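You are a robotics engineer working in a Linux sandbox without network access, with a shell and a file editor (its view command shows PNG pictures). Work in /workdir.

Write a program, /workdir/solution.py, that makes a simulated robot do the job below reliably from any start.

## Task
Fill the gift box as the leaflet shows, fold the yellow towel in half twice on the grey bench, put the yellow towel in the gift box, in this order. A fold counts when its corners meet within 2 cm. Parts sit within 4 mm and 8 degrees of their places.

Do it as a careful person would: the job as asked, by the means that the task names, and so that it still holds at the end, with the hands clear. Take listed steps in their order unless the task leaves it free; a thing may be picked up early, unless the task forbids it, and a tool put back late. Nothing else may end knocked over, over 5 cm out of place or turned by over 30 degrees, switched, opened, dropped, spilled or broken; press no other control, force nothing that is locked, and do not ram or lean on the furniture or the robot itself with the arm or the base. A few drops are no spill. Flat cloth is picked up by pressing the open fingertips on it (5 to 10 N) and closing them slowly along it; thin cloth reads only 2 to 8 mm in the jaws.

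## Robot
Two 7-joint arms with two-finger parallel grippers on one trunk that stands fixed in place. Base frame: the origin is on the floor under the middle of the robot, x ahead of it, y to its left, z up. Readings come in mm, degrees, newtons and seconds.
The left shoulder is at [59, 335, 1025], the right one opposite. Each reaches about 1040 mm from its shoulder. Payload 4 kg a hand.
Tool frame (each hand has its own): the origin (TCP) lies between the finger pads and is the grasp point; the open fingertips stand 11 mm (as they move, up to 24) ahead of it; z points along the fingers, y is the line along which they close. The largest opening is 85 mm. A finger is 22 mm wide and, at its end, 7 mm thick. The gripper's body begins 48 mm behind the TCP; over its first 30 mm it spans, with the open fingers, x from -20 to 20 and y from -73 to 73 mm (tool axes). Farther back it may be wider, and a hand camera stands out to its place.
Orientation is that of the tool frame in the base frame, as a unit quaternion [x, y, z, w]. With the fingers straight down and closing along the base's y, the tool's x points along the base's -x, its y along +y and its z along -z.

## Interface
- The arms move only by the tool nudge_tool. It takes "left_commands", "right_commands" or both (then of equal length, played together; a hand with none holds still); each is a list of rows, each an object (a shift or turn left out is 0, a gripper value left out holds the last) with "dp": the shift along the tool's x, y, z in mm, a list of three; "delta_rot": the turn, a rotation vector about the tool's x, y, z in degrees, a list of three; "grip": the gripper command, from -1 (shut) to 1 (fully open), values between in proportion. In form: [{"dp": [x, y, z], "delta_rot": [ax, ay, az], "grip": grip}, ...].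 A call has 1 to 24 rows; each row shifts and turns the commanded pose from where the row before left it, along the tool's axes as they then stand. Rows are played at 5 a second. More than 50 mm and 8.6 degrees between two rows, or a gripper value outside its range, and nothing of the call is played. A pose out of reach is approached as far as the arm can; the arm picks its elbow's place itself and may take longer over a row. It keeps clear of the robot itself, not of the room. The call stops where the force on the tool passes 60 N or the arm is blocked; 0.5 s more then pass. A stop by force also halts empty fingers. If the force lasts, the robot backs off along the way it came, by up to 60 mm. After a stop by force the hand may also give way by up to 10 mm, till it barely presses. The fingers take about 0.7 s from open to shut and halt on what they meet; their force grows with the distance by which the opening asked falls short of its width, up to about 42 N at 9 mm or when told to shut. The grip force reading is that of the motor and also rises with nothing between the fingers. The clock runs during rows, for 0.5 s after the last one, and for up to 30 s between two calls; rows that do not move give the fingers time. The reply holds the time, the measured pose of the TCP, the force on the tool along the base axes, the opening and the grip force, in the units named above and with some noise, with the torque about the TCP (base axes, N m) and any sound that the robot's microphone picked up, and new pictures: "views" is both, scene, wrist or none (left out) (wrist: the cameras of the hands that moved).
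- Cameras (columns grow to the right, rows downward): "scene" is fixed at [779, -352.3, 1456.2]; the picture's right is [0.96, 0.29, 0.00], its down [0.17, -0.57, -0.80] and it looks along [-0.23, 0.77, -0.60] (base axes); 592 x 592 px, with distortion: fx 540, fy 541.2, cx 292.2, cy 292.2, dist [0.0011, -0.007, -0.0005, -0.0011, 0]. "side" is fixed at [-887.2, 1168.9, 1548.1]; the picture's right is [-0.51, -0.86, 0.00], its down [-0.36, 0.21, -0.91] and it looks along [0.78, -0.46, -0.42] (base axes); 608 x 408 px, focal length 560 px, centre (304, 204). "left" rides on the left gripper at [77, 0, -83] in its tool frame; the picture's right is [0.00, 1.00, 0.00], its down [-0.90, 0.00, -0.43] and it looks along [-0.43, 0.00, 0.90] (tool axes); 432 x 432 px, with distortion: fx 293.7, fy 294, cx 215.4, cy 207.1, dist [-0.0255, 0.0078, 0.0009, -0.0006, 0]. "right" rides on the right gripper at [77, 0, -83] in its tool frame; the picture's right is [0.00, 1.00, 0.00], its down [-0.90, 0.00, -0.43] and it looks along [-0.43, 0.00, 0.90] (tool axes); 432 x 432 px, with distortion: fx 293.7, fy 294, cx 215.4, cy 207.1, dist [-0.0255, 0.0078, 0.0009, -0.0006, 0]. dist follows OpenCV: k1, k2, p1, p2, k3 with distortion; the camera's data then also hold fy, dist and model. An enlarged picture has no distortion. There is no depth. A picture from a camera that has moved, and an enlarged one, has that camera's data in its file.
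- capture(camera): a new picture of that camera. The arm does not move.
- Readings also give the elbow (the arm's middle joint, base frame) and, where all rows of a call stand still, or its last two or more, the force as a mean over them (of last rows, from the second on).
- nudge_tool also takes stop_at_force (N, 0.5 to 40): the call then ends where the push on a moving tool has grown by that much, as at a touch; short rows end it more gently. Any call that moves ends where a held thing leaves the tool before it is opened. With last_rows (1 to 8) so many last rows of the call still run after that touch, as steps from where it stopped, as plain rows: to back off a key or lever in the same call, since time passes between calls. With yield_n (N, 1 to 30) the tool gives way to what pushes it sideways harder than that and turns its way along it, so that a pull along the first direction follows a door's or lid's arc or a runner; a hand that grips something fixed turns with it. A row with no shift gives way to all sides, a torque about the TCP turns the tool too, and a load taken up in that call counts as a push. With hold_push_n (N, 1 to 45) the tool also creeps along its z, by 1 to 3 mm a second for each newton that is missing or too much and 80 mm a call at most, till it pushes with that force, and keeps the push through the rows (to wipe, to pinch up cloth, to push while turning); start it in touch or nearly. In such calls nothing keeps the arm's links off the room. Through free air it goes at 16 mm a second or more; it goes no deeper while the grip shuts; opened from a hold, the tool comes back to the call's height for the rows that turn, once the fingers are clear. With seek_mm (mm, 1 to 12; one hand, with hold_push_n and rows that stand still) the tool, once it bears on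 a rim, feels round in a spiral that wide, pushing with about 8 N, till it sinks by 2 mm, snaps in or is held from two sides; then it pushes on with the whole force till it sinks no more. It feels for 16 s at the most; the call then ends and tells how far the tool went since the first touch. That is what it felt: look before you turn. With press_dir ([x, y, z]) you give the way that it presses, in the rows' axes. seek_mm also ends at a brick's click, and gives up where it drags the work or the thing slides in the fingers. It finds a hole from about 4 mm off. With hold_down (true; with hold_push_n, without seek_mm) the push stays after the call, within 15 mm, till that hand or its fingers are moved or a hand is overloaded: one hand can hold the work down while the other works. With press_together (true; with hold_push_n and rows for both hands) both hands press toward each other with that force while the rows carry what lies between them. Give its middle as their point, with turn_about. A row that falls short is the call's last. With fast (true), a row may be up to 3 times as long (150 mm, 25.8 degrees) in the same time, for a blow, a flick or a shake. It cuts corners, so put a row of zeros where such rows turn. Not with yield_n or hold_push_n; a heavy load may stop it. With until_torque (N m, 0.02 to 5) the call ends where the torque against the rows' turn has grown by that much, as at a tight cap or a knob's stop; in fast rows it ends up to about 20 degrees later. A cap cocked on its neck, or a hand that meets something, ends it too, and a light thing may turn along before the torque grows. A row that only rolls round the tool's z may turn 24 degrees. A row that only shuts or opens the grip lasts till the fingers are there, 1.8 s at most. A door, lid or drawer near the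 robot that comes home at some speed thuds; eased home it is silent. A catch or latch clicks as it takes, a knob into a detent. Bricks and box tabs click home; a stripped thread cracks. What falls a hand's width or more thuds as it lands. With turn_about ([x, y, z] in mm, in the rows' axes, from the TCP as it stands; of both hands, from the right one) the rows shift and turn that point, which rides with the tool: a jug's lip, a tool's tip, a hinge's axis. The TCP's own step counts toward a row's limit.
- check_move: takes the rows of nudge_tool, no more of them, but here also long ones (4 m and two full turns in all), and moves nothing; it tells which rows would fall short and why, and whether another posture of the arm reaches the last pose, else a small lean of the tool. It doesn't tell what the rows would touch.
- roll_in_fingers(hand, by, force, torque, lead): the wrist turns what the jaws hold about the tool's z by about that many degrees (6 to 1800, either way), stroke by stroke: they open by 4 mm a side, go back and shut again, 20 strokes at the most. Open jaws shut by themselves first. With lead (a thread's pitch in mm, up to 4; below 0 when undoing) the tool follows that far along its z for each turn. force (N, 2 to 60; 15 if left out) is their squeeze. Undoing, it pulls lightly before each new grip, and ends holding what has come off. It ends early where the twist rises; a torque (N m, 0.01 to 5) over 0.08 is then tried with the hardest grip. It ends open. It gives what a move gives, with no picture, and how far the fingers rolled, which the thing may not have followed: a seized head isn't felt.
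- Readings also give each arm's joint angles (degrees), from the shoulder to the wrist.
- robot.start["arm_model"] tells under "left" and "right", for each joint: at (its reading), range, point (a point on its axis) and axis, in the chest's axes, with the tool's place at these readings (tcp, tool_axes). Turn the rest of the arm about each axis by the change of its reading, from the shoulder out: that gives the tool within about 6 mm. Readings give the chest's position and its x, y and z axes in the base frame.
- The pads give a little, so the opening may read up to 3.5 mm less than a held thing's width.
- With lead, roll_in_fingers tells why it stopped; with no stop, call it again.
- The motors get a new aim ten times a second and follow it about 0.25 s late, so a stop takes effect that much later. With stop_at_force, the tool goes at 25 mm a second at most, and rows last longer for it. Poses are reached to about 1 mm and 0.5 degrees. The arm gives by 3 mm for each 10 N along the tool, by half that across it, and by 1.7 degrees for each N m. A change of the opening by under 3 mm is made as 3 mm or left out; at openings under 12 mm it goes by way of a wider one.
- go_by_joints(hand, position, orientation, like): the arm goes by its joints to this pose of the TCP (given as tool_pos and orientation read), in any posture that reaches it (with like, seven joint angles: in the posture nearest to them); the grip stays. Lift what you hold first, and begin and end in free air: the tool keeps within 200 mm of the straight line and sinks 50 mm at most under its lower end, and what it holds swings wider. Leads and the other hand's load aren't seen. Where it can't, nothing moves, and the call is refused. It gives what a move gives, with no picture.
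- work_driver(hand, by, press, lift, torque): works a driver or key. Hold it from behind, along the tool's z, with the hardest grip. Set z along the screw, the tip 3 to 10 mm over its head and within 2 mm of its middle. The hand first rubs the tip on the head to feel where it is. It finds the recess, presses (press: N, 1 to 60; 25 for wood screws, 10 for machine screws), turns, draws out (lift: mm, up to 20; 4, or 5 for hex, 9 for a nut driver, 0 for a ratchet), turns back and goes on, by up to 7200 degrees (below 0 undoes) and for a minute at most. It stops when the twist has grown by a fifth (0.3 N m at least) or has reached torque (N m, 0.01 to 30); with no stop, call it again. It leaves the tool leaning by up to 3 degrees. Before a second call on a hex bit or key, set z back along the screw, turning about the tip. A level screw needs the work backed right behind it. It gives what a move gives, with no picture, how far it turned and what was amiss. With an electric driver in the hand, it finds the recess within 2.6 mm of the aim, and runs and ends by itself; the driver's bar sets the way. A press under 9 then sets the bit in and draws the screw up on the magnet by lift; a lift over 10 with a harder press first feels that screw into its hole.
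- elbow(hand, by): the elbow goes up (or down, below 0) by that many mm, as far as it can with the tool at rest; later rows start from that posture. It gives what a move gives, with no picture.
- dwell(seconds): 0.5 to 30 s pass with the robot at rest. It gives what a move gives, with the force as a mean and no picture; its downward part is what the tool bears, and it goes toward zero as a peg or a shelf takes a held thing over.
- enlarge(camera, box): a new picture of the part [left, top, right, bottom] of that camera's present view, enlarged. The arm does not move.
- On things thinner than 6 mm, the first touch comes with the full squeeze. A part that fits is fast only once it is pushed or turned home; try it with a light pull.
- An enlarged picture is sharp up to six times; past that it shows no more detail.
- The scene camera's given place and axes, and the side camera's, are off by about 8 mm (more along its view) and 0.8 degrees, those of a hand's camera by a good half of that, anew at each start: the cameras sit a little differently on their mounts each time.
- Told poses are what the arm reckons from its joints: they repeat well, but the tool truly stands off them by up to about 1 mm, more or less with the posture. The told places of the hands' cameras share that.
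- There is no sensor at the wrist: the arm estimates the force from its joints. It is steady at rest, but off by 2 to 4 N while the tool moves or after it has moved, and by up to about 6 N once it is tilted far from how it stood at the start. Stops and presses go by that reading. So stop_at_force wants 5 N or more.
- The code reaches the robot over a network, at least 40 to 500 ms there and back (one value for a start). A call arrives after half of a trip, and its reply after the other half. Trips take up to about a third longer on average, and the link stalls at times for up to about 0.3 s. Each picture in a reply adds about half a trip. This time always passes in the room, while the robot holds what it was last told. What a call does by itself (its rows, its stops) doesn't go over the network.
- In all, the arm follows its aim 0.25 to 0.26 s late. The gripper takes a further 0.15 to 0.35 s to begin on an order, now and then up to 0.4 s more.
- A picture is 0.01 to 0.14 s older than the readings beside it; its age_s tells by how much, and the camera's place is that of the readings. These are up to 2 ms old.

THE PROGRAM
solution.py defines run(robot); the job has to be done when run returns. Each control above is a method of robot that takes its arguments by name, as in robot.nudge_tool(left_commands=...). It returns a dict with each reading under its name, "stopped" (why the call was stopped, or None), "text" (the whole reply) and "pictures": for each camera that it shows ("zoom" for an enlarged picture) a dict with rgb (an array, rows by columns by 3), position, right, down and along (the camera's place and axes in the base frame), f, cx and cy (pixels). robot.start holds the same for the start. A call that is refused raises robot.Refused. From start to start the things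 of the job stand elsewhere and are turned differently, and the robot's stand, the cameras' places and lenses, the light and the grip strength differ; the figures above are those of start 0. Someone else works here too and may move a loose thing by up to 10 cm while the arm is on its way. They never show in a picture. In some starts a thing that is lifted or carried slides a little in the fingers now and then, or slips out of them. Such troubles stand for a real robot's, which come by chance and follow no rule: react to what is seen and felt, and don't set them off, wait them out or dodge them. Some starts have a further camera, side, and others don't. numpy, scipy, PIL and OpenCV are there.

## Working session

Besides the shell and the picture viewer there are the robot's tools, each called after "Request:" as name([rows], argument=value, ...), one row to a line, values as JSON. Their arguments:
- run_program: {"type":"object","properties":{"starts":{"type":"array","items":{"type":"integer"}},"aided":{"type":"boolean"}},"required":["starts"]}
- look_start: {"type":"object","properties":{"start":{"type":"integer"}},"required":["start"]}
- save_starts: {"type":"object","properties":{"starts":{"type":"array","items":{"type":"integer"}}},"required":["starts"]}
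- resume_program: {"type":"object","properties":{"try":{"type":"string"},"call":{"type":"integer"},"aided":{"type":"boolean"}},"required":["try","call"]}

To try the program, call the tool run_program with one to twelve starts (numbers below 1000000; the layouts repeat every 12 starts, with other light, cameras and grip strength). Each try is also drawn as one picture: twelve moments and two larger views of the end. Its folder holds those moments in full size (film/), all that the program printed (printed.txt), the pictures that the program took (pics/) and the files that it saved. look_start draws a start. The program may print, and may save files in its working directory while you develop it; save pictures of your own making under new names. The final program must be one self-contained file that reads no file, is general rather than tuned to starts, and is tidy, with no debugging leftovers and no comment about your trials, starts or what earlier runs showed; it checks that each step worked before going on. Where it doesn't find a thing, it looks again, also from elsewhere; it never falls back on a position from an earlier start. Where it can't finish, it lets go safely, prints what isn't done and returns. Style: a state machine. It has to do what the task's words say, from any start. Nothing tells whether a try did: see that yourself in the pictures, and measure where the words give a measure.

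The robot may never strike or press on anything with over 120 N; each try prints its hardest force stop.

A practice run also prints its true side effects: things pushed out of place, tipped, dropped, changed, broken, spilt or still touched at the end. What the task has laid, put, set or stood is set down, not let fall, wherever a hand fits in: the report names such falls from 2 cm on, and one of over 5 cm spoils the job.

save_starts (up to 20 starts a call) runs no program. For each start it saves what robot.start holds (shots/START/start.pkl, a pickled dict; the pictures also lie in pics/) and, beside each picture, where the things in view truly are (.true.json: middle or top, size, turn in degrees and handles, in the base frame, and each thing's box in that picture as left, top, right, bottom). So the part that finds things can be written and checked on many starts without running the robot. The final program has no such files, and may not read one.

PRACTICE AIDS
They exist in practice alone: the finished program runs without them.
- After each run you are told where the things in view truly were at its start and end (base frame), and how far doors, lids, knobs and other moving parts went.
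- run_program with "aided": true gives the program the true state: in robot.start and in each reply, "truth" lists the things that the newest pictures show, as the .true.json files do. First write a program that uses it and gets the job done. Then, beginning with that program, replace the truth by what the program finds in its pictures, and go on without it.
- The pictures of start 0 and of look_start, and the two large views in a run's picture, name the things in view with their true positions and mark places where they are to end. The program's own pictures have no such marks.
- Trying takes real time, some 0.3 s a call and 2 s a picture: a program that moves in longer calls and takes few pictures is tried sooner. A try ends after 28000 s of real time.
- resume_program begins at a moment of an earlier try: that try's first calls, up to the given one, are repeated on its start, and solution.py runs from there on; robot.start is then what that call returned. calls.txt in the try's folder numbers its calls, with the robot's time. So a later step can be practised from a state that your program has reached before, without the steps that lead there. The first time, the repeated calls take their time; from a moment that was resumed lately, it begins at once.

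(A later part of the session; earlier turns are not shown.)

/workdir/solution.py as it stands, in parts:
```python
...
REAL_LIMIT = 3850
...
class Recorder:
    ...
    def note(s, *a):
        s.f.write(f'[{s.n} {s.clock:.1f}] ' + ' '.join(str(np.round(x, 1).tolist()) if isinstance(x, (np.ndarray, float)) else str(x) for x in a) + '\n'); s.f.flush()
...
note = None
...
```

Request:
run_program(starts=[212,213,214,215,216,217,218,219,220,221,222,223], aided=false)

```text
start 212: the program ran to its end; ended at 1353 s after 771 calls; force stops 0; side effects: rally towel is still touched; picture: runs/054_start212/film.png
truly, at the start (base frame, mm): gift box middle [751.0, 259.0, 758.0], turned -46.0 degrees; orange souvenir cup middle [234.0, 788.0, 780.0], turned 53.0 degrees; green sticker roll middle [223.0, 612.0, 767.0], turned -132.0 degrees; purple pin box middle [62.0, 738.0, 755.0], turned 28.0 degrees; pink bead box middle [412.0, 775.0, 750.0], turned -128.0 degrees; red face paint stick middle [292.0, 803.0, 784.0], turned -46.0 degrees; blue face paint stick middle [151.0, 659.0, 784.0], turned -165.0 degrees; black face paint stick middle [273.0, 844.0, 784.0], turned 166.0 degrees; teal face paint stick middle [165.0, 761.0, 784.0], turned 3.0 degrees; yellow towel middle [505.0, 584.0, 770.0], its own corners [[443.0, 493.0, 743.0], [511.0, 575.0, 742.0], [542.0, 687.0, 759.0], [481.0, 528.0, 803.0]], 17% lying open; grey bench top [841.0, 431.0, 740.0], turned -45.0 degrees; gift box top [785.0, 223.0, 744.0], turned -46.0 degrees; keepsake board middle [232.0, 744.0, 751.0], turned -45.0 degrees
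truly, at the end (base frame, mm): gift box middle [751.0, 259.0, 758.0], turned -46.0 degrees; orange souvenir cup middle [598.0, 274.0, 785.0], turned -5.0 degrees; green sticker roll middle [646.0, 321.0, 777.0], turned -119.0 degrees; purple pin box middle [697.0, 369.0, 779.0], turned -47.0 degrees; pink bead box middle [744.0, 414.0, 784.0], turned -47.0 degrees; red face paint stick middle [637.0, 234.0, 789.0], turned -135.0 degrees; blue face paint stick middle [684.0, 280.0, 789.0], turned 117.0 degrees; black face paint stick middle [732.0, 327.0, 789.0], turned 91.0 degrees; teal face paint stick middle [781.0, 373.0, 789.0], turned 53.0 degrees; yellow towel middle [487.0, 449.0, 754.0], its own corners [[311.0, 446.0, 745.0], [342.0, 492.0, 820.0], [558.0, 333.0, 817.0], [526.0, 271.0, 744.0]], 53% lying open; grey bench top [841.0, 431.0, 740.0], turned -45.0 degrees; gift box top [785.0, 223.0, 744.0], turned -46.0 degrees; keepsake board middle [232.0, 744.0, 751.0], turned -45.0 degrees; leaflet middle [762.0, 661.0, 873.0], turned -49.0 degrees
truly, parts that move: teal mailer left front ear turns from 90 (shut) to 0 (open) degrees: -0 at the start, -0 to -0 on the way, -0 at the end; teal mailer front wall turns from 90 (shut) to 0 (open) degrees: 0 at the start, 0 to 0 on the way, 0 at the end
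Setback in take: the souvenir cup is not where it was.
Setback in spread: the towel slipped from the fingers.
time up

start 213: the program ran to its end; ended at 1510 s after 715 calls; force stops 0; side effects: none; picture: runs/054_start213/film.png
truly, at the start (base frame, mm): gift box middle [772.0, 237.0, 758.0], turned 106.0 degrees; orange souvenir cup middle [342.0, 820.0, 760.0], turned 36.0 degrees; green sticker roll middle [325.0, 662.0, 772.0], turned -30.0 degrees; purple pin box middle [260.0, 511.0, 760.0], turned 68.0 degrees; pink bead box middle [186.0, 641.0, 750.0], turned 77.0 degrees; red face paint stick middle [322.0, 498.0, 775.0], turned -33.0 degrees; blue face paint stick middle [445.0, 617.0, 775.0], turned -22.0 degrees; black face paint stick middle [476.0, 648.0, 775.0], turned 98.0 degrees; teal face paint stick middle [441.0, 729.0, 784.0], turned 140.0 degrees; yellow towel middle [574.0, 446.0, 762.0], its own corners [[506.0, 364.0, 743.0], [589.0, 430.0, 743.0], [626.0, 549.0, 743.0], [438.0, 376.0, 743.0]], 28% lying open; grey bench top [948.0, 325.0, 740.0], turned -45.0 degrees; gift box top [758.0, 284.0, 744.0], turned 106.0 degrees; keepsake board middle [359.0, 660.0, 751.0], turned -45.0 degrees
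truly, at the end (base frame, mm): gift box middle [772.0, 237.0, 758.0], turned 106.0 degrees; orange souvenir cup middle [899.0, 152.0, 785.0], turned 175.0 degrees; green sticker roll middle [835.0, 133.0, 777.0], turned 37.0 degrees; purple pin box middle [768.0, 115.0, 779.0], turned -74.0 degrees; pink bead box middle [706.0, 97.0, 784.0], turned -74.0 degrees; red face paint stick middle [885.0, 204.0, 789.0], turned 12.0 degrees; blue face paint stick middle [820.0, 186.0, 789.0], turned -74.0 degrees; black face paint stick middle [755.0, 168.0, 789.0], turned -74.0 degrees; teal face paint stick middle [692.0, 149.0, 789.0], turned 58.0 degrees; yellow towel middle [750.0, 289.0, 757.0], its own corners [[630.0, 321.0, 758.0], [637.0, 320.0, 771.0], [646.0, 326.0, 747.0], [639.0, 332.0, 753.0]], 26% lying open; grey bench top [948.0, 325.0, 740.0], turned -45.0 degrees; gift box top [758.0, 284.0, 744.0], turned 106.0 degrees
Setback in take: the teal face paint stick slipped from the fingers.
Setback in take: the teal face paint stick slipped from the fingers.
Setback in take_ends: no end of the towel lies free.
Done: the parts are in their places, and the towel lies folded twice in the box.

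start 214: the program ran to its end; ended at 963 s after 552 calls; force stops 0; side effects: none; picture: runs/054_start214/film.png
truly, at the start (base frame, mm): gift box middle [808.0, 240.0, 758.0], turned 45.0 degrees; orange souvenir cup middle [256.0, 867.0, 760.0], turned 40.0 degrees; green sticker roll middle [230.0, 715.0, 772.0], turned -43.0 degrees; purple pin box middle [277.0, 582.0, 769.0], turned -12.0 degrees; pink bead box middle [276.0, 765.0, 779.0], turned -43.0 degrees; red face paint stick middle [233.0, 647.0, 784.0], turned 26.0 degrees; blue face paint stick middle [314.0, 684.0, 784.0], turned 42.0 degrees; black face paint stick middle [279.0, 480.0, 775.0], turned 17.0 degrees; teal face paint stick middle [139.0, 621.0, 775.0], turned 68.0 degrees; yellow towel middle [487.0, 526.0, 766.0], its own corners [[408.0, 451.0, 743.0], [499.0, 510.0, 743.0], [544.0, 625.0, 743.0], [431.0, 536.0, 803.0]], 23% lying open; grey bench top [877.0, 396.0, 740.0], turned -45.0 degrees; gift box top [843.0, 275.0, 744.0], turned 45.0 degrees; keepsake board middle [279.0, 717.0, 751.0], turned -43.0 degrees
truly, at the end (base frame, mm): gift box middle [808.0, 240.0, 758.0], turned 45.0 degrees; orange souvenir cup middle [798.0, 86.0, 785.0], turned -134.0 degrees; green sticker roll middle [748.0, 133.0, 777.0], turned 118.0 degrees; purple pin box middle [699.0, 183.0, 779.0], turned -134.0 degrees; pink bead box middle [654.0, 228.0, 784.0], turned -135.0 degrees; red face paint stick middle [835.0, 125.0, 789.0], turned 87.0 degrees; blue face paint stick middle [788.0, 172.0, 789.0], turned -162.0 degrees; black face paint stick middle [741.0, 219.0, 789.0], turned -121.0 degrees; teal face paint stick middle [693.0, 266.0, 789.0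], turned -5.0 degrees; yellow towel middle [846.0, 279.0, 756.0], its own corners [[822.0, 391.0, 748.0], [800.0, 391.0, 749.0], [813.0, 394.0, 766.0], [816.0, 397.0, 756.0]], 27% lying open; grey bench top [877.0, 396.0, 740.0], turned -45.0 degrees; gift box top [843.0, 275.0, 744.0], turned 45.0 degrees
Done: the parts are in their places, and the towel lies folded twice in the box.

start 215: the program ran to its end; ended at 723 s after 430 calls; force stops 0; side effects: none; picture: runs/054_start215/film.png
truly, at the start (base frame, mm): gift box middle [779.0, 220.0, 758.0], turned -64.0 degrees; orange souvenir cup middle [392.0, 849.0, 760.0], turned -36.0 degrees; green sticker roll middle [289.0, 659.0, 772.0], turned 95.0 degrees; purple pin box middle [184.0, 628.0, 774.0], turned 23.0 degrees; pink bead box middle [306.0, 739.0, 779.0], turned 66.0 degrees; red face paint stick middle [282.0, 524.0, 775.0], turned 168.0 degrees; blue face paint stick middle [227.0, 738.0, 749.0], turned -135.0 degrees; black face paint stick middle [339.0, 587.0, 775.0], turned 5.0 degrees; teal face paint stick middle [198.0, 572.0, 775.0], turned -67.0 degrees; yellow towel middle [626.0, 504.0, 764.0], its own corners [[586.0, 402.0, 743.0], [643.0, 500.0, 743.0], [635.0, 616.0, 743.0], [537.0, 401.0, 743.0]], 26% lying open; grey bench top [912.0, 361.0, 740.0], turned -45.0 degrees; gift box top [801.0, 176.0, 744.0], turned -64.0 degrees; keepsake board middle [308.0, 668.0, 751.0], turned -45.0 degrees
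truly, at the end (base frame, mm): gift box middle [779.0, 220.0, 758.0], turned -64.0 degrees; orange souvenir cup middle [639.0, 282.0, 785.0], turned 141.0 degrees; green sticker roll middle [700.0, 311.0, 777.0], turned -13.0 degrees; purple pin box middle [763.0, 340.0, 779.0], turned 116.0 degrees; pink bead box middle [821.0, 369.0, 784.0], turned -64.0 degrees; red face paint stick middle [663.0, 232.0, 789.0], turned 125.0 degrees; blue face paint stick middle [723.0, 260.0, 789.0], turned -167.0 degrees; black face paint stick middle [783.0, 290.0, 789.0], turned 77.0 degrees; teal face paint stick middle [844.0, 319.0, 789.0], turned 9.0 degrees; yellow towel middle [801.0, 177.0, 758.0], its own corners [[683.0, 202.0, 759.0], [685.0, 190.0, 771.0], [685.0, 191.0, 747.0], [684.0, 201.0, 751.0]], 27% lying open; grey bench top [912.0, 361.0, 740.0], turned -45.0 degrees; gift box top [801.0, 175.0, 744.0], turned -64.0 degrees
truly, parts that move: teal mailer left front ear turns from 90 (shut) to 0 (open) degrees: -0 at the start, -0 to -0 on the way, -0 at the end; teal mailer right front ear turns from 90 (shut) to 0 (open) degrees: -0 at the start, -0 to -0 on the way, -0 at the end; teal mailer front wall turns from 90 (shut) to 0 (open) degrees: 0 at the start, 0 to 0 on the way, 0 at the end
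Setback in take: the souvenir cup slipped from the fingers.
Done: the parts are in their places, and the towel lies folded twice in the box.

start 216: the program ran to its end; ended at 797 s after 444 calls; force stops 0; side effects: none; picture: runs/054_start216/film.png
truly, at the start (base frame, mm): gift box middle [738.0, 257.0, 758.0], turned 33.0 degrees; orange souvenir cup middle [350.0, 728.0, 780.0], turned -128.0 degrees; green sticker roll middle [271.0, 662.0, 772.0], turned -164.0 degrees; purple pin box middle [140.0, 599.0, 755.0], turned -57.0 degrees; pink bead box middle [412.0, 661.0, 770.0], turned -128.0 degrees; red face paint stick middle [474.0, 711.0, 749.0], turned 45.0 degrees; blue face paint stick middle [225.0, 592.0, 784.0], turned 169.0 degrees; black face paint stick middle [307.0, 552.0, 775.0], turned -155.0 degrees; teal face paint stick middle [289.0, 747.0, 784.0], turned -62.0 degrees; yellow towel middle [533.0, 498.0, 769.0], its own corners [[469.0, 410.0, 744.0], [542.0, 488.0, 742.0], [575.0, 604.0, 756.0], [504.0, 439.0, 800.0]], 16% lying open; grey bench top [912.0, 361.0, 740.0], turned -45.0 degrees; gift box top [779.0, 284.0, 744.0], turned 33.0 degrees; keepsake board middle [308.0, 689.0, 751.0], turned -45.0 degrees
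truly, at the end (base frame, mm): gift box middle [738.0, 257.0, 758.0], turned 33.0 degrees; orange souvenir cup middle [695.0, 109.0, 785.0], turned -170.0 degrees; green sticker roll middle [658.0, 167.0, 777.0], turned 163.0 degrees; purple pin box middle [620.0, 224.0, 779.0], turned 34.0 degrees; pink bead box middle [584.0, 279.0, 784.0], turned -147.0 degrees; red face paint stick middle [740.0, 140.0, 789.0], turned -36.0 degrees; blue face paint stick middle [705.0, 196.0, 789.0], turned 91.0 degrees; black face paint stick middle [668.0, 251.0, 789.0], turned 155.0 degrees; teal face paint stick middle [631.0, 307.0, 789.0], turned -115.0 degrees; yellow towel middle [788.0, 291.0, 755.0], its own corners [[766.0, 407.0, 767.0], [789.0, 408.0, 762.0], [788.0, 406.0, 751.0], [769.0, 413.0, 749.0]], 27% lying open; grey bench top [912.0, 361.0, 740.0], turned -45.0 degrees; gift box top [779.0, 284.0, 744.0], turned 33.0 degrees
Setback in take: the sticker roll is not where it was.
Done: the parts are in their places, and the towel lies folded twice in the box.

start 217: the program ran to its end; ended at 647 s after 409 calls; force stops 0; side effects: none; picture: runs/054_start217/film.png
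truly, at the start (base frame, mm): gift box middle [783.0, 183.0, 758.0], turned -46.0 degrees; orange souvenir cup middle [462.0, 789.0, 760.0], turned -38.0 degrees; green sticker roll middle [330.0, 659.0, 772.0], turned 119.0 degrees; purple pin box middle [298.0, 603.0, 774.0], turned 140.0 degrees; pink bead box middle [378.0, 694.0, 779.0], turned -62.0 degrees; red face paint stick middle [367.0, 776.0, 775.0], turned -134.0 degrees; blue face paint stick middle [188.0, 590.0, 775.0], turned 135.0 degrees; black face paint stick middle [373.0, 600.0, 784.0], turned -135.0 degrees; teal face paint stick middle [290.0, 468.0, 775.0], turned -145.0 degrees; yellow towel middle [572.0, 416.0, 771.0], its own corners [[503.0, 330.0, 743.0], [582.0, 407.0, 743.0], [622.0, 511.0, 753.0], [535.0, 372.0, 808.0]], 17% lying open; grey bench top [948.0, 325.0, 740.0], turned -45.0 degrees; gift box top [817.0, 148.0, 744.0], turned -46.0 degrees; keepsake board middle [343.0, 633.0, 751.0], turned -45.0 degrees; leaflet middle [766.0, 615.0, 873.0], turned -48.0 degrees
truly, at the end (base frame, mm): gift box middle [783.0, 184.0, 758.0], turned -46.0 degrees; orange souvenir cup middle [631.0, 199.0, 785.0], turned 63.0 degrees; green sticker roll middle [680.0, 246.0, 777.0], turned 25.0 degrees; purple pin box middle [729.0, 293.0, 779.0], turned 134.0 degrees; pink bead box middle [775.0, 339.0, 784.0], turned -46.0 degrees; red face paint stick middle [668.0, 159.0, 789.0], turned 155.0 degrees; blue face paint stick middle [716.0, 205.0, 789.0], turned 48.0 degrees; black face paint stick middle [765.0, 253.0, 789.0], turned -73.0 degrees; teal face paint stick middle [812.0, 299.0, 789.0], turned -73.0 degrees; yellow towel middle [818.0, 146.0, 757.0], its own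 corners [[706.0, 116.0, 766.0], [697.0, 128.0, 762.0], [699.0, 128.0, 752.0], [705.0, 124.0, 747.0]], 26% lying open; grey bench top [948.0, 325.0, 740.0], turned -45.0 degrees; gift box top [817.0, 149.0, 744.0], turned -46.0 degrees
Setback in take: the pin box slipped from the fingers.
Done: the parts are in their places, and the towel lies folded twice in the box.

start 218: the program ran to its end; ended at 771 s after 445 calls; force stops 0; side effects: none; picture: runs/054_start218/film.png
truly, at the start (base frame, mm): gift box middle [726.0, 254.0, 758.0], turned 129.0 degrees; orange souvenir cup middle [340.0, 811.0, 780.0], turned -152.0 degrees; green sticker roll middle [185.0, 694.0, 772.0], turned 125.0 degrees; purple pin box middle [248.0, 555.0, 769.0], turned 113.0 degrees; pink bead box middle [271.0, 752.0, 779.0], turned -45.0 degrees; red face paint stick middle [354.0, 644.0, 749.0], turned 43.0 degrees; blue face paint stick middle [132.0, 625.0, 775.0], turned -73.0 degrees; black face paint stick middle [427.0, 757.0, 775.0], turned -8.0 degrees; teal face paint stick middle [285.0, 607.0, 775.0], turned 165.0 degrees; yellow towel middle [484.0, 528.0, 771.0], its own corners [[417.0, 439.0, 744.0], [492.0, 521.0, 742.0], [531.0, 625.0, 753.0], [457.0, 489.0, 812.0]], 17% lying open; grey bench top [877.0, 396.0, 740.0], turned -45.0 degrees; gift box top [695.0, 292.0, 744.0], turned 129.0 degrees; keepsake board middle [272.0, 704.0, 751.0], turned -45.0 degrees
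truly, at the end (base frame, mm): gift box middle [726.0, 254.0, 758.0], turned 129.0 degrees; orange souvenir cup middle [877.0, 226.0, 785.0], turned 49.0 degrees; green sticker roll middle [825.0, 184.0, 777.0], turned -179.0 degrees; purple pin box middle [772.0, 140.0, 779.0], turned 129.0 degrees; pink bead box middle [721.0, 98.0, 784.0], turned -51.0 degrees; red face paint stick middle [843.0, 270.0, 789.0], turned 34.0 degrees; blue face paint stick middle [790.0, 226.0, 789.0], turned 76.0 degrees; black face paint stick middle [739.0, 184.0, 789.0], turned -79.0 degrees; teal face paint stick middle [688.0, 141.0, 789.0], turned 91.0 degrees; yellow towel middle [686.0, 295.0, 755.0], its own corners [[574.0, 272.0, 768.0], [565.0, 282.0, 761.0], [566.0, 280.0, 755.0], [572.0, 269.0, 747.0]], 27% lying open; grey bench top [877.0, 396.0, 740.0], turned -45.0 degrees; gift box top [695.0, 292.0, 744.0], turned 129.0 degrees
Setback in put_in: the black face paint stick slipped from the fingers.
Done: the parts are in their places, and the towel lies folded twice in the box.

start 219: the program ran to its end; ended at 740 s after 388 calls; force stops 0; side effects: none; picture: runs/054_start219/film.png
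truly, at the start (base frame, mm): gift box middle [767.0, 231.0, 758.0], turned 21.0 degrees; orange souvenir cup middle [382.0, 762.0, 780.0], turned 92.0 degrees; green sticker roll middle [293.0, 640.0, 772.0], turned 46.0 degrees; purple pin box middle [236.0, 613.0, 774.0], turned -42.0 degrees; pink bead box middle [419.0, 670.0, 779.0], turned -33.0 degrees; red face paint stick middle [259.0, 506.0, 775.0], turned -33.0 degrees; blue face paint stick middle [201.0, 679.0, 775.0], turned 160.0 degrees; black face paint stick middle [353.0, 682.0, 784.0], turned 58.0 degrees; teal face paint stick middle [209.0, 550.0, 775.0], turned -56.0 degrees; yellow towel middle [539.0, 490.0, 762.0], its own corners [[467.0, 407.0, 743.0], [553.0, 472.0, 743.0], [599.0, 587.0, 743.0], [392.0, 437.0, 743.0]], 29% lying open; grey bench top [912.0, 361.0, 740.0], turned -45.0 degrees; gift box top [813.0, 248.0, 744.0], turned 21.0 degrees; keepsake board middle [330.0, 666.0, 751.0], turned -42.0 degrees; leaflet middle [786.0, 657.0, 873.0], turned -46.0 degrees
truly, at the end (base frame, mm): gift box middle [767.0, 231.0, 758.0], turned 21.0 degrees; orange souvenir cup middle [694.0, 96.0, 785.0], turned 9.0 degrees; green sticker roll middle [670.0, 159.0, 777.0], turned 1.0 degrees; purple pin box middle [645.0, 224.0, 779.0], turned -159.0 degrees; pink bead box middle [622.0, 285.0, 784.0], turned -160.0 degrees; red face paint stick middle [745.0, 115.0, 789.0], turned 142.0 degrees; blue face paint stick middle [720.0, 178.0, 789.0], turned 81.0 degrees; black face paint stick middle [697.0, 240.0, 789.0], turned 1.0 degrees; teal face paint stick middle [674.0, 304.0, 789.0], turned -119.0 degrees; yellow towel middle [819.0, 256.0, 757.0], its own corners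 [[849.0, 370.0, 761.0], [832.0, 377.0, 769.0], [838.0, 374.0, 747.0], [852.0, 369.0, 751.0]], 27% lying open; grey bench top [912.0, 361.0, 740.0], turned -45.0 degrees; gift box top [813.0, 248.0, 744.0], turned 21.0 degrees
Done: the parts are in their places, and the towel lies folded twice in the box.

start 220: the program ran to its end; ended at 671 s after 438 calls; force stops 0; side effects: none; picture: runs/054_start220/film.png
truly, at the start (base frame, mm): gift box middle [690.0, 309.0, 758.0], turned 63.0 degrees; orange souvenir cup middle [318.0, 799.0, 780.0], turned -45.0 degrees; green sticker roll middle [223.0, 704.0, 772.0], turned -45.0 degrees; purple pin box middle [136.0, 590.0, 760.0], turned 75.0 degrees; pink bead box middle [247.0, 764.0, 779.0], turned -54.0 degrees; red face paint stick middle [335.0, 738.0, 784.0], turned 172.0 degrees; blue face paint stick middle [193.0, 564.0, 775.0], turned -151.0 degrees; black face paint stick middle [321.0, 867.0, 775.0], turned 73.0 degrees; teal face paint stick middle [276.0, 564.0, 749.0], turned -138.0 degrees; yellow towel middle [493.0, 473.0, 771.0], its own corners [[428.0, 383.0, 743.0], [502.0, 464.0, 743.0], [536.0, 571.0, 750.0], [463.0, 427.0, 811.0]], 17% lying open; grey bench top [877.0, 396.0, 740.0], turned -45.0 degrees; gift box top [712.0, 352.0, 744.0], turned 63.0 degrees; keepsake board middle [272.0, 704.0, 751.0], turned -45.0 degrees
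truly, at the end (base frame, mm): gift box middle [690.0, 309.0, 758.0], turned 63.0 degrees; orange souvenir cup middle [726.0, 159.0, 785.0], turned -117.0 degrees; green sticker roll middle [666.0, 190.0, 777.0], turned -69.0 degrees; purple pin box middle [604.0, 221.0, 779.0], turned 64.0 degrees; pink bead box middle [545.0, 250.0, 784.0], turned -117.0 degrees; red face paint stick middle [752.0, 208.0, 789.0], turned 5.0 degrees; blue face paint stick middle [692.0, 238.0, 789.0], turned 139.0 degrees; black face paint stick middle [632.0, 269.0, 789.0], turned -5.0 degrees; teal face paint stick middle [571.0, 300.0, 789.0], turned -134.0 degrees; yellow towel middle [713.0, 363.0, 756.0], its own corners [[637.0, 452.0, 768.0], [651.0, 464.0, 761.0], [648.0, 461.0, 752.0], [640.0, 458.0, 747.0]], 27% lying open; grey bench top [877.0, 396.0, 740.0], turned -45.0 degrees; gift box top [712.0, 352.0, 744.0], turned 63.0 degrees
Done: the parts are in their places, and the towel lies folded twice in the box.

start 221: the program ran to its end; ended at 757 s after 423 calls; force stops 0; side effects: none; picture: runs/054_start221/film.png
truly, at the start (base frame, mm): gift box middle [774.0, 241.0, 758.0], turned 144.0 degrees; orange souvenir cup middle [335.0, 862.0, 760.0], turned 52.0 degrees; green sticker roll middle [252.0, 726.0, 772.0], turned -12.0 degrees; purple pin box middle [291.0, 532.0, 765.0], turned 38.0 degrees; pink bead box middle [393.0, 779.0, 779.0], turned 42.0 degrees; red face paint stick middle [262.0, 569.0, 784.0], turned 147.0 degrees; blue face paint stick middle [204.0, 655.0, 784.0], turned -140.0 degrees; black face paint stick middle [310.0, 677.0, 784.0], turned -172.0 degrees; teal face paint stick middle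 [282.0, 649.0, 784.0], turned 12.0 degrees; yellow towel middle [596.0, 437.0, 770.0], its own corners [[531.0, 349.0, 744.0], [603.0, 428.0, 742.0], [640.0, 538.0, 753.0], [564.0, 382.0, 802.0]], 17% lying open; grey bench top [912.0, 361.0, 740.0], turned -45.0 degrees; gift box top [735.0, 270.0, 744.0], turned 144.0 degrees; keepsake board middle [320.0, 703.0, 751.0], turned -49.0 degrees
truly, at the end (base frame, mm): gift box middle [775.0, 240.0, 758.0], turned 144.0 degrees; orange souvenir cup middle [928.0, 252.0, 785.0], turned 28.0 degrees; green sticker roll middle [888.0, 197.0, 777.0], turned 40.0 degrees; purple pin box middle [847.0, 141.0, 779.0], turned 144.0 degrees; pink bead box middle [809.0, 90.0, 784.0], turned -37.0 degrees; red face paint stick middle [884.0, 284.0, 789.0], turned 176.0 degrees; blue face paint stick middle [845.0, 231.0, 789.0], turned 13.0 degrees; black face paint stick middle [804.0, 177.0, 789.0], turned 127.0 degrees; teal face paint stick middle [765.0, 123.0, 789.0], turned 66.0 degrees; yellow towel middle [734.0, 272.0, 756.0], its own corners [[623.0, 226.0, 768.0], [618.0, 228.0, 758.0], [624.0, 233.0, 751.0], [630.0, 226.0, 747.0]], 26% lying open; grey bench top [912.0, 361.0, 740.0], turned -45.0 degrees; gift box top [735.0, 269.0, 744.0], turned 144.0 degrees
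Setback in take_ends: a move was cut short (stopped in row 3 (left hand): the held thing left the tool; the commanded pose is now the measured one).
Done: the parts are in their places, and the towel lies folded twice in the box.

start 222: the program ran to its end; ended at 1107 s after 620 calls; force stops 0; side effects: none; picture: runs/054_start222/film.png
truly, at the start (base frame, mm): gift box middle [789.0, 216.0, 758.0], turned -25.0 degrees; orange souvenir cup middle [339.0, 776.0, 780.0], turned -46.0 degrees; green sticker roll middle [250.0, 517.0, 769.0], turned -98.0 degrees; purple pin box middle [160.0, 648.0, 769.0], turned 123.0 degrees; pink bead box middle [252.0, 732.0, 770.0], turned -144.0 degrees; red face paint stick middle [354.0, 596.0, 775.0], turned -43.0 degrees; blue face paint stick middle [387.0, 803.0, 775.0], turned 23.0 degrees; black face paint stick middle [206.0, 610.0, 784.0], turned 1.0 degrees; teal face paint stick middle [270.0, 652.0, 784.0], turned 172.0 degrees; yellow towel middle [574.0, 469.0, 771.0], its own corners [[502.0, 385.0, 743.0], [583.0, 461.0, 742.0], [628.0, 563.0, 753.0], [544.0, 427.0, 815.0]], 17% lying open; grey bench top [912.0, 361.0, 740.0], turned -45.0 degrees; gift box top [833.0, 195.0, 744.0], turned -25.0 degrees; keepsake board middle [308.0, 668.0, 751.0], turned -45.0 degrees
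truly, at the end (base frame, mm): gift box middle [789.0, 216.0, 758.0], turned -25.0 degrees; orange souvenir cup middle [641.0, 175.0, 785.0], turned -110.0 degrees; green sticker roll middle [670.0, 237.0, 777.0], turned -34.0 degrees; purple pin box middle [698.0, 299.0, 779.0], turned -25.0 degrees; pink bead box middle [726.0, 358.0, 784.0], turned 155.0 degrees; red face paint stick middle [691.0, 152.0, 789.0], turned -100.0 degrees; blue face paint stick middle [718.0, 212.0, 789.0], turned -44.0 degrees; black face paint stick middle [746.0, 273.0, 789.0], turned -164.0 degrees; teal face paint stick middle [776.0, 334.0, 789.0], turned -172.0 degrees; yellow towel middle [837.0, 190.0, 759.0], its own corners [[731.0, 134.0, 747.0], [771.0, 109.0, 747.0], [735.0, 131.0, 766.0], [729.0, 137.0, 756.0]], 25% lying open; grey bench top [912.0, 361.0, 740.0], turned -45.0 degrees; gift box top [833.0, 195.0, 744.0], turned -25.0 degrees
Setback in put_in: the teal face paint stick slipped from the fingers.
Setback in take_ends: a move was cut short (stopped in row 6 (left hand): the held thing left the tool; the commanded pose is now the measured one).
Setback in take_ends: no end of the towel lies free.
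Setback in take_ends: the towel is not in view.
Done: the parts are in their places, and the towel lies folded twice in the box.

start 223: the program ran to its end; ended at 741 s after 471 calls; force stops 0; side effects: none; picture: runs/054_start223/film.png
truly, at the start (base frame, mm): gift box middle [801.0, 200.0, 758.0], turned 21.0 degrees; orange souvenir cup middle [403.0, 741.0, 780.0], turned 19.0 degrees; green sticker roll middle [260.0, 683.0, 772.0], turned 124.0 degrees; purple pin box middle [241.0, 570.0, 774.0], turned 32.0 degrees; pink bead box middle [266.0, 771.0, 762.0], turned -60.0 degrees; red face paint stick middle [342.0, 694.0, 784.0], turned 150.0 degrees; blue face paint stick middle [366.0, 618.0, 784.0], turned 99.0 degrees; black face paint stick middle [458.0, 719.0, 784.0], turned 56.0 degrees; teal face paint stick middle [319.0, 797.0, 775.0], turned 48.0 degrees; yellow towel middle [573.0, 432.0, 770.0], its own corners [[514.0, 338.0, 743.0], [583.0, 424.0, 742.0], [613.0, 537.0, 754.0], [545.0, 387.0, 810.0]], 17% lying open; grey bench top [912.0, 361.0, 740.0], turned -45.0 degrees; gift box top [846.0, 217.0, 744.0], turned 21.0 degrees; keepsake board middle [326.0, 662.0, 751.0], turned -41.0 degrees
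truly, at the end (base frame, mm): gift box middle [801.0, 200.0, 758.0], turned 21.0 degrees; orange souvenir cup middle [727.0, 64.0, 785.0], turned -141.0 degrees; green sticker roll middle [704.0, 127.0, 777.0], turned 70.0 degrees; purple pin box middle [678.0, 191.0, 779.0], turned 21.0 degrees; pink bead box middle [656.0, 252.0, 784.0], turned 21.0 degrees; red face paint stick middle [780.0, 84.0, 789.0], turned -27.0 degrees; blue face paint stick middle [755.0, 146.0, 789.0], turned -85.0 degrees; black face paint stick middle [731.0, 209.0, 789.0], turned 7.0 degrees; teal face paint stick middle [707.0, 272.0, 789.0], turned -23.0 degrees; yellow towel middle [854.0, 227.0, 758.0], its own corners [[883.0, 338.0, 747.0], [886.0, 345.0, 753.0], [882.0, 345.0, 759.0], [874.0, 340.0, 770.0]], 26% lying open; grey bench top [912.0, 361.0, 740.0], turned -45.0 degrees; gift box top [846.0, 217.0, 744.0], turned 21.0 degrees
Setback in put_in: the red face paint stick slipped from the fingers.
Setback in take_ends: a move was cut short (stopped in row 1 (left hand): the held thing left the tool; the commanded pose is now the measured one).
Setback in take_ends: no end of the towel lies free.
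Done: the parts are in their places, and the towel lies folded twice in the box.
```

```bash
cp /tmp/clean_054.py /workdir/solution.py; cd /workdir/dev; python3 -m py_compile ../solution.py && grep -c "note(\|REAL_LIMIT\|pickle\|open(" ../solution.py; ./states '054_*'; python3 - <<'EOF'
import numpy as np, itertools
C={213:[(630,321),(637,320),(646,326),(639,332)],214:[(822,391),(800,391),(813,394),(816,397)],215:[(683,202),(685,190),(685,191),(684,201)],216:[(766,407),(789,408),(788,406),(769,413)],217:[(706,116),(697,128),(699,128),(705,124)],218:[(574,272),(565,282),(566,280),(572,269)],219:[(849,370),(832,377),(838,374),(852,369)],220:[(637,452),(651,464),(648,461),(640,458)],221:[(623,226),(618,228),(624,233),(630,226)],222:[(731,134),(771,109),(735,131),(729,137)],223:[(883,338),(886,345),(882,345),(874,340)]}
print({s:round(max(np.hypot(*np.subtract(a,b)) for a,b in itertools.combinations(c,2)),1) for s,c in C.items()})
EOF
for s in 214 216 219 222; do echo == $s; sed -n '/STATE check_twice/,$p' /workdir/runs/054_start$s/log.txt | grep -v "  \. \|SITS\|STATE" | cut -c1-130 | tail -9; done
```

```text
0
== 212 FIND_LANE | [346 l r T453 ! | [373 l r T358 | [406 l r T328 | [434 l r T454 | [469 l r T283 l T374 | [517 l r T455 | [551 l r T456 l r T455 | [608 l r T419 | [643 l r T409 | [675 l r T333 | [705 l r T454 l T231 SLIDE_FOR FOLD_ONCE l r REAL 3851

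== 213 FIND_LANE | [356 l r T453 | [390 l r T454 | [424 l r T454 l r T452 | [484 l r T387 | [516 l ! | [539 l r T321 | [569 l r T434 | [602 l r T455 l T230 SLIDE_FOR FOLD_ONCE l r CHECK_ONC FOLD_TWIC l r CHECK_TWI i0 SLIDE_TO_ CHECK_TWI PUT_TOWEL CHECK_TOW CHECK_PAR REAL 3691

== 214 FIND_LANE | [302 l r T454 | [334 l r T454 l r T455 | [392 l r T454 l T224 T224 T225 | [437 l r T454 l T223 T225 T227 SLIDE_FOR FOLD_ONCE l r CHECK_ONC FOLD_TWIC l r CHECK_TWI i0 SLIDE_TO_ CHECK_TWI PUT_TOWEL CHECK_TOW CHECK_PAR REAL 2674

== 215 FIND_LANE | [322 l r T455 l T224 T224 T224 FOLD_ONCE l r CHECK_ONC FOLD_TWIC l r CHECK_TWI i16 SLIDE_TO_ CHECK_TWI PUT_TOWEL CHECK_TOW CHECK_PAR REAL 1591

== 216 FIND_LANE | [337 l r T453 l T231 FOLD_ONCE l r CHECK_ONC FOLD_TWIC l r CHECK_TWI i18 SLIDE_TO_ CHECK_TWI PUT_TOWEL CHECK_TOW CHECK_PAR REAL 1787

== 217 FIND_LANE | [298 l r T454 l T227 SLIDE_FOR FOLD_ONCE l r CHECK_ONC FOLD_TWIC l r CHECK_TWI i17 SLIDE_TO_ CHECK_TWI PUT_TOWEL CHECK_TOW CHECK_PAR REAL 1563

== 218 FIND_LANE | [329 l r T452 l T226 T224 T225 SLIDE_FOR FOLD_ONCE l r CHECK_ONC FOLD_TWIC l r CHECK_TWI i15 SLIDE_TO_ CHECK_TWI PUT_TOWEL CHECK_TOW CHECK_PAR REAL 1765

== 219 FIND_LANE | [276 l r T454 l T226 T226 T227 FOLD_ONCE l r CHECK_ONC FOLD_TWIC l r CHECK_TWI i12 SLIDE_TO_ CHECK_TWI PUT_TOWEL CHECK_TOW CHECK_PAR REAL 1733

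== 220 FIND_LANE | [318 l r T450 l T224 T223 T223 SLIDE_FOR FOLD_ONCE l r CHECK_ONC FOLD_TWIC l r CHECK_TWI i14 SLIDE_TO_ CHECK_TWI PUT_TOWEL CHECK_TOW CHECK_PAR REAL 1569

== 221 FIND_LANE | [297 l ! PART_ARMS | [309 l r T454 l T233 SLIDE_FOR FOLD_ONCE l r CHECK_ONC FOLD_TWIC l r CHECK_TWI i11 SLIDE_TO_ CHECK_TWI PUT_TOWEL CHECK_TOW CHECK_PAR REAL 1645

== 222 FIND_LANE | [326 l ! PART_ARMS | [339 l r T454 | [373 l r T454 l T219 T219 T219 SLIDE_FOR FOLD_ONCE l r CHECK_ONC FOLD_TWIC l r CHECK_TWI i25 CHECK_ONC | [466 l ! | [482 l ! | [504 l r T455 l T220 T220 T221 SLIDE_FOR FOLD_ONCE l r CHECK_ONC FOLD_TWIC l r CHECK_TWI i10 SLIDE_TO_ CHECK_TWI PUT_TOWEL CHECK_TOW CHECK_PAR REAL 2953

== 223 FIND_LANE | [326 l ! PART_ARMS | [339 l ! | [359 l r T454 l T234 SLIDE_FOR FOLD_ONCE l r CHECK_ONC FOLD_TWIC l r CHECK_TWI i11 SLIDE_TO_ CHECK_TWI PUT_TOWEL CHECK_TOW CHECK_PAR REAL 1795

{213: np.float64(16.8), 214: np.float64(22.0), 215: np.float64(12.2), 216: np.float64(23.0), 217: np.float64(15.0), 218: np.float64(14.8), 219: np.float64(21.5), 220: np.float64(18.4), 221: np.float64(12.2), 222: np.float64(50.5), 223: np.float64(13.0)}
== 214
[544 949.8] LEG 9.4 [330.0, 293.0, 43.0] 
[546 953.4] GAP3  
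[549 959.4] FINDBOX 6463 [401.5, 229.8, 0.2] 90.8 0.79 56
[549 959.4] BOX [401.9, 230.6, 0.2] 90.5
[549 959.4] INSIDE True [91.2, 112.9]
[549 959.4] OBLONG [-70.1, -111.6, 0.0] 4.8 [147.6, 213.6] [153.6, 218.5] 0.933
[552 963.1] FINDBOX 6459 [401.9, 229.4, 0.2] 90.7 0.78 59
[552 963.1] BOX [402.5, 230.4, 0.2] 90.4
[552 963.1] real 2674.8
== 216
[436 782.2] LEG 9.3 [283.0, 273.0, 43.0] 
[438 786.2] GAP3  
[441 792.8] FINDBOX 6652 [339.7, 193.9, 0.0] 78.6 0.87 60
[441 792.8] BOX [340.7, 194.6, 0.0] 78.5
[441 792.8] INSIDE True [90.5, 112.7]
[441 792.8] OBLONG [-76.2, -114.0, 0.0] 4.7 [150.2, 213.4] [153.0, 217.8] 0.945
[444 796.8] FINDBOX 6588 [339.3, 194.0, 0.0] 78.5 0.88 60
[444 796.8] BOX [340.3, 194.5, 0.0] 78.4
[444 796.8] real 1787.2
== 219
[379 721.5] LEG 9.2 [337.0, 286.0, 34.0] 
[381 725.7] GAP3  
[385 734.4] FINDBOX 6778 [378.9, 196.3, 0.0] 66.1 0.87 60
[385 734.4] BOX [380.3, 196.3, 0.0] 65.8
[385 734.4] INSIDE True [85.0, 116.3]
[385 734.4] OBLONG [-75.8, -115.7, 0.0] 2.3 [146.5, 215.4] [153.8, 218.1] 0.932
[388 738.8] FINDBOX 6743 [378.8, 196.1, 0.0] 66.1 0.87 61
[388 738.8] BOX [379.9, 196.3, 0.0] 65.9
[388 738.8] real 1733.5
== 222
[612 1095.3] LEG 8.8 [463.0, 142.0, 33.0] 
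[614 1099.0] GAP3  
[617 1103.0] FINDBOX 7673 [405.4, 201.6, -0.3] 19.7 0.78 59
[617 1103.0] BOX [405.3, 200.6, -0.3] 19.9
[617 1103.0] INSIDE True [78.9, 108.3]
[617 1103.0] OBLONG [-70.9, -101.0, 0.0] -3.8 [139.2, 211.9] [142.1, 215.8] 0.952
[620 1106.7] FINDBOX 7613 [405.4, 202.0, -0.3] 19.8 0.73 60
[620 1106.7] BOX [405.5, 200.6, -0.3] 19.7
[620 1106.7] real 2953.2
```

View /workdir/runs/054_start222/film.png

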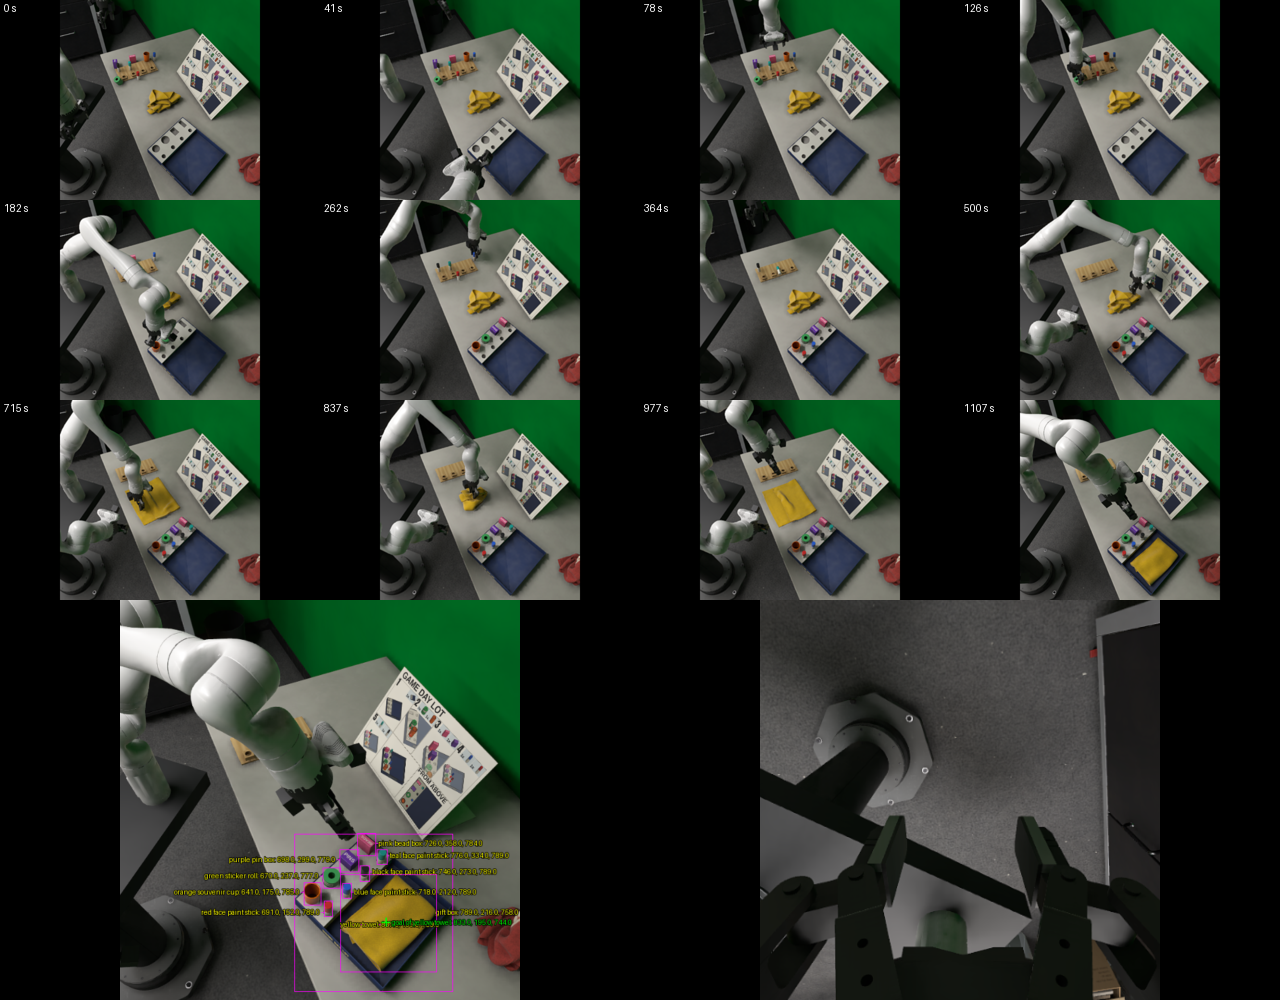

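```bash
cd /workdir/dev; (timeout 130 python3 t_mem.py 054_start220 900 /workdir/solution.py > /tmp/c220.txt 2>&1 &) ; timeout 130 python3 t_mem.py 054_start217 900 /workdir/solution.py | tr '|' '\n' | grep -v "^ *[0-9]* [0-9]* [0-9]* [0-9.]* *$" | cut -c1-160; sleep 3; tr '|' '\n' < /tmp/c220.txt | grep -v "^ *[0-9]* [0-9]* [0-9]* [0-9.]* *$" | cut -c1-160; grep -n -i "#D\|debug\|trial\|truth\|time up\|earlier run" /workdir/solution.py | head; cmp /tmp/clean_054.py /workdir/solution.py && echo same; head -22 /workdir/solution.py; tail -3 /workdir/solution.py
```

```text
base 96
 Setback in take: the pin box slipped from the fingers.
 Done: the parts are in their places, and the towel lies folded twice in the box.
peak 226 cpu 55.420648718
base 96
 
same
"""Fills the gift box as its leaflet shows, folds the yellow towel twice on the bench, and lays it in the box.

The left hand's camera finds the box and the parts, and that hand sets them into their pockets. Both hands
open the towel out and fold it; the left one carries it in. `Job`, at the end, is the state machine.
Lengths are in mm, angles in degrees, forces in newtons.
"""

import contextlib
import functools
import itertools
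import math

import cv2
import numpy as np
from scipy import ndimage, optimize, spatial
from scipy.spatial.transform import Rotation

UP = np.array([0.0, 0.0, 1.0])


# ---------------------------------------------------------------- geometry


def run(robot):
    Job(robot).run()
```

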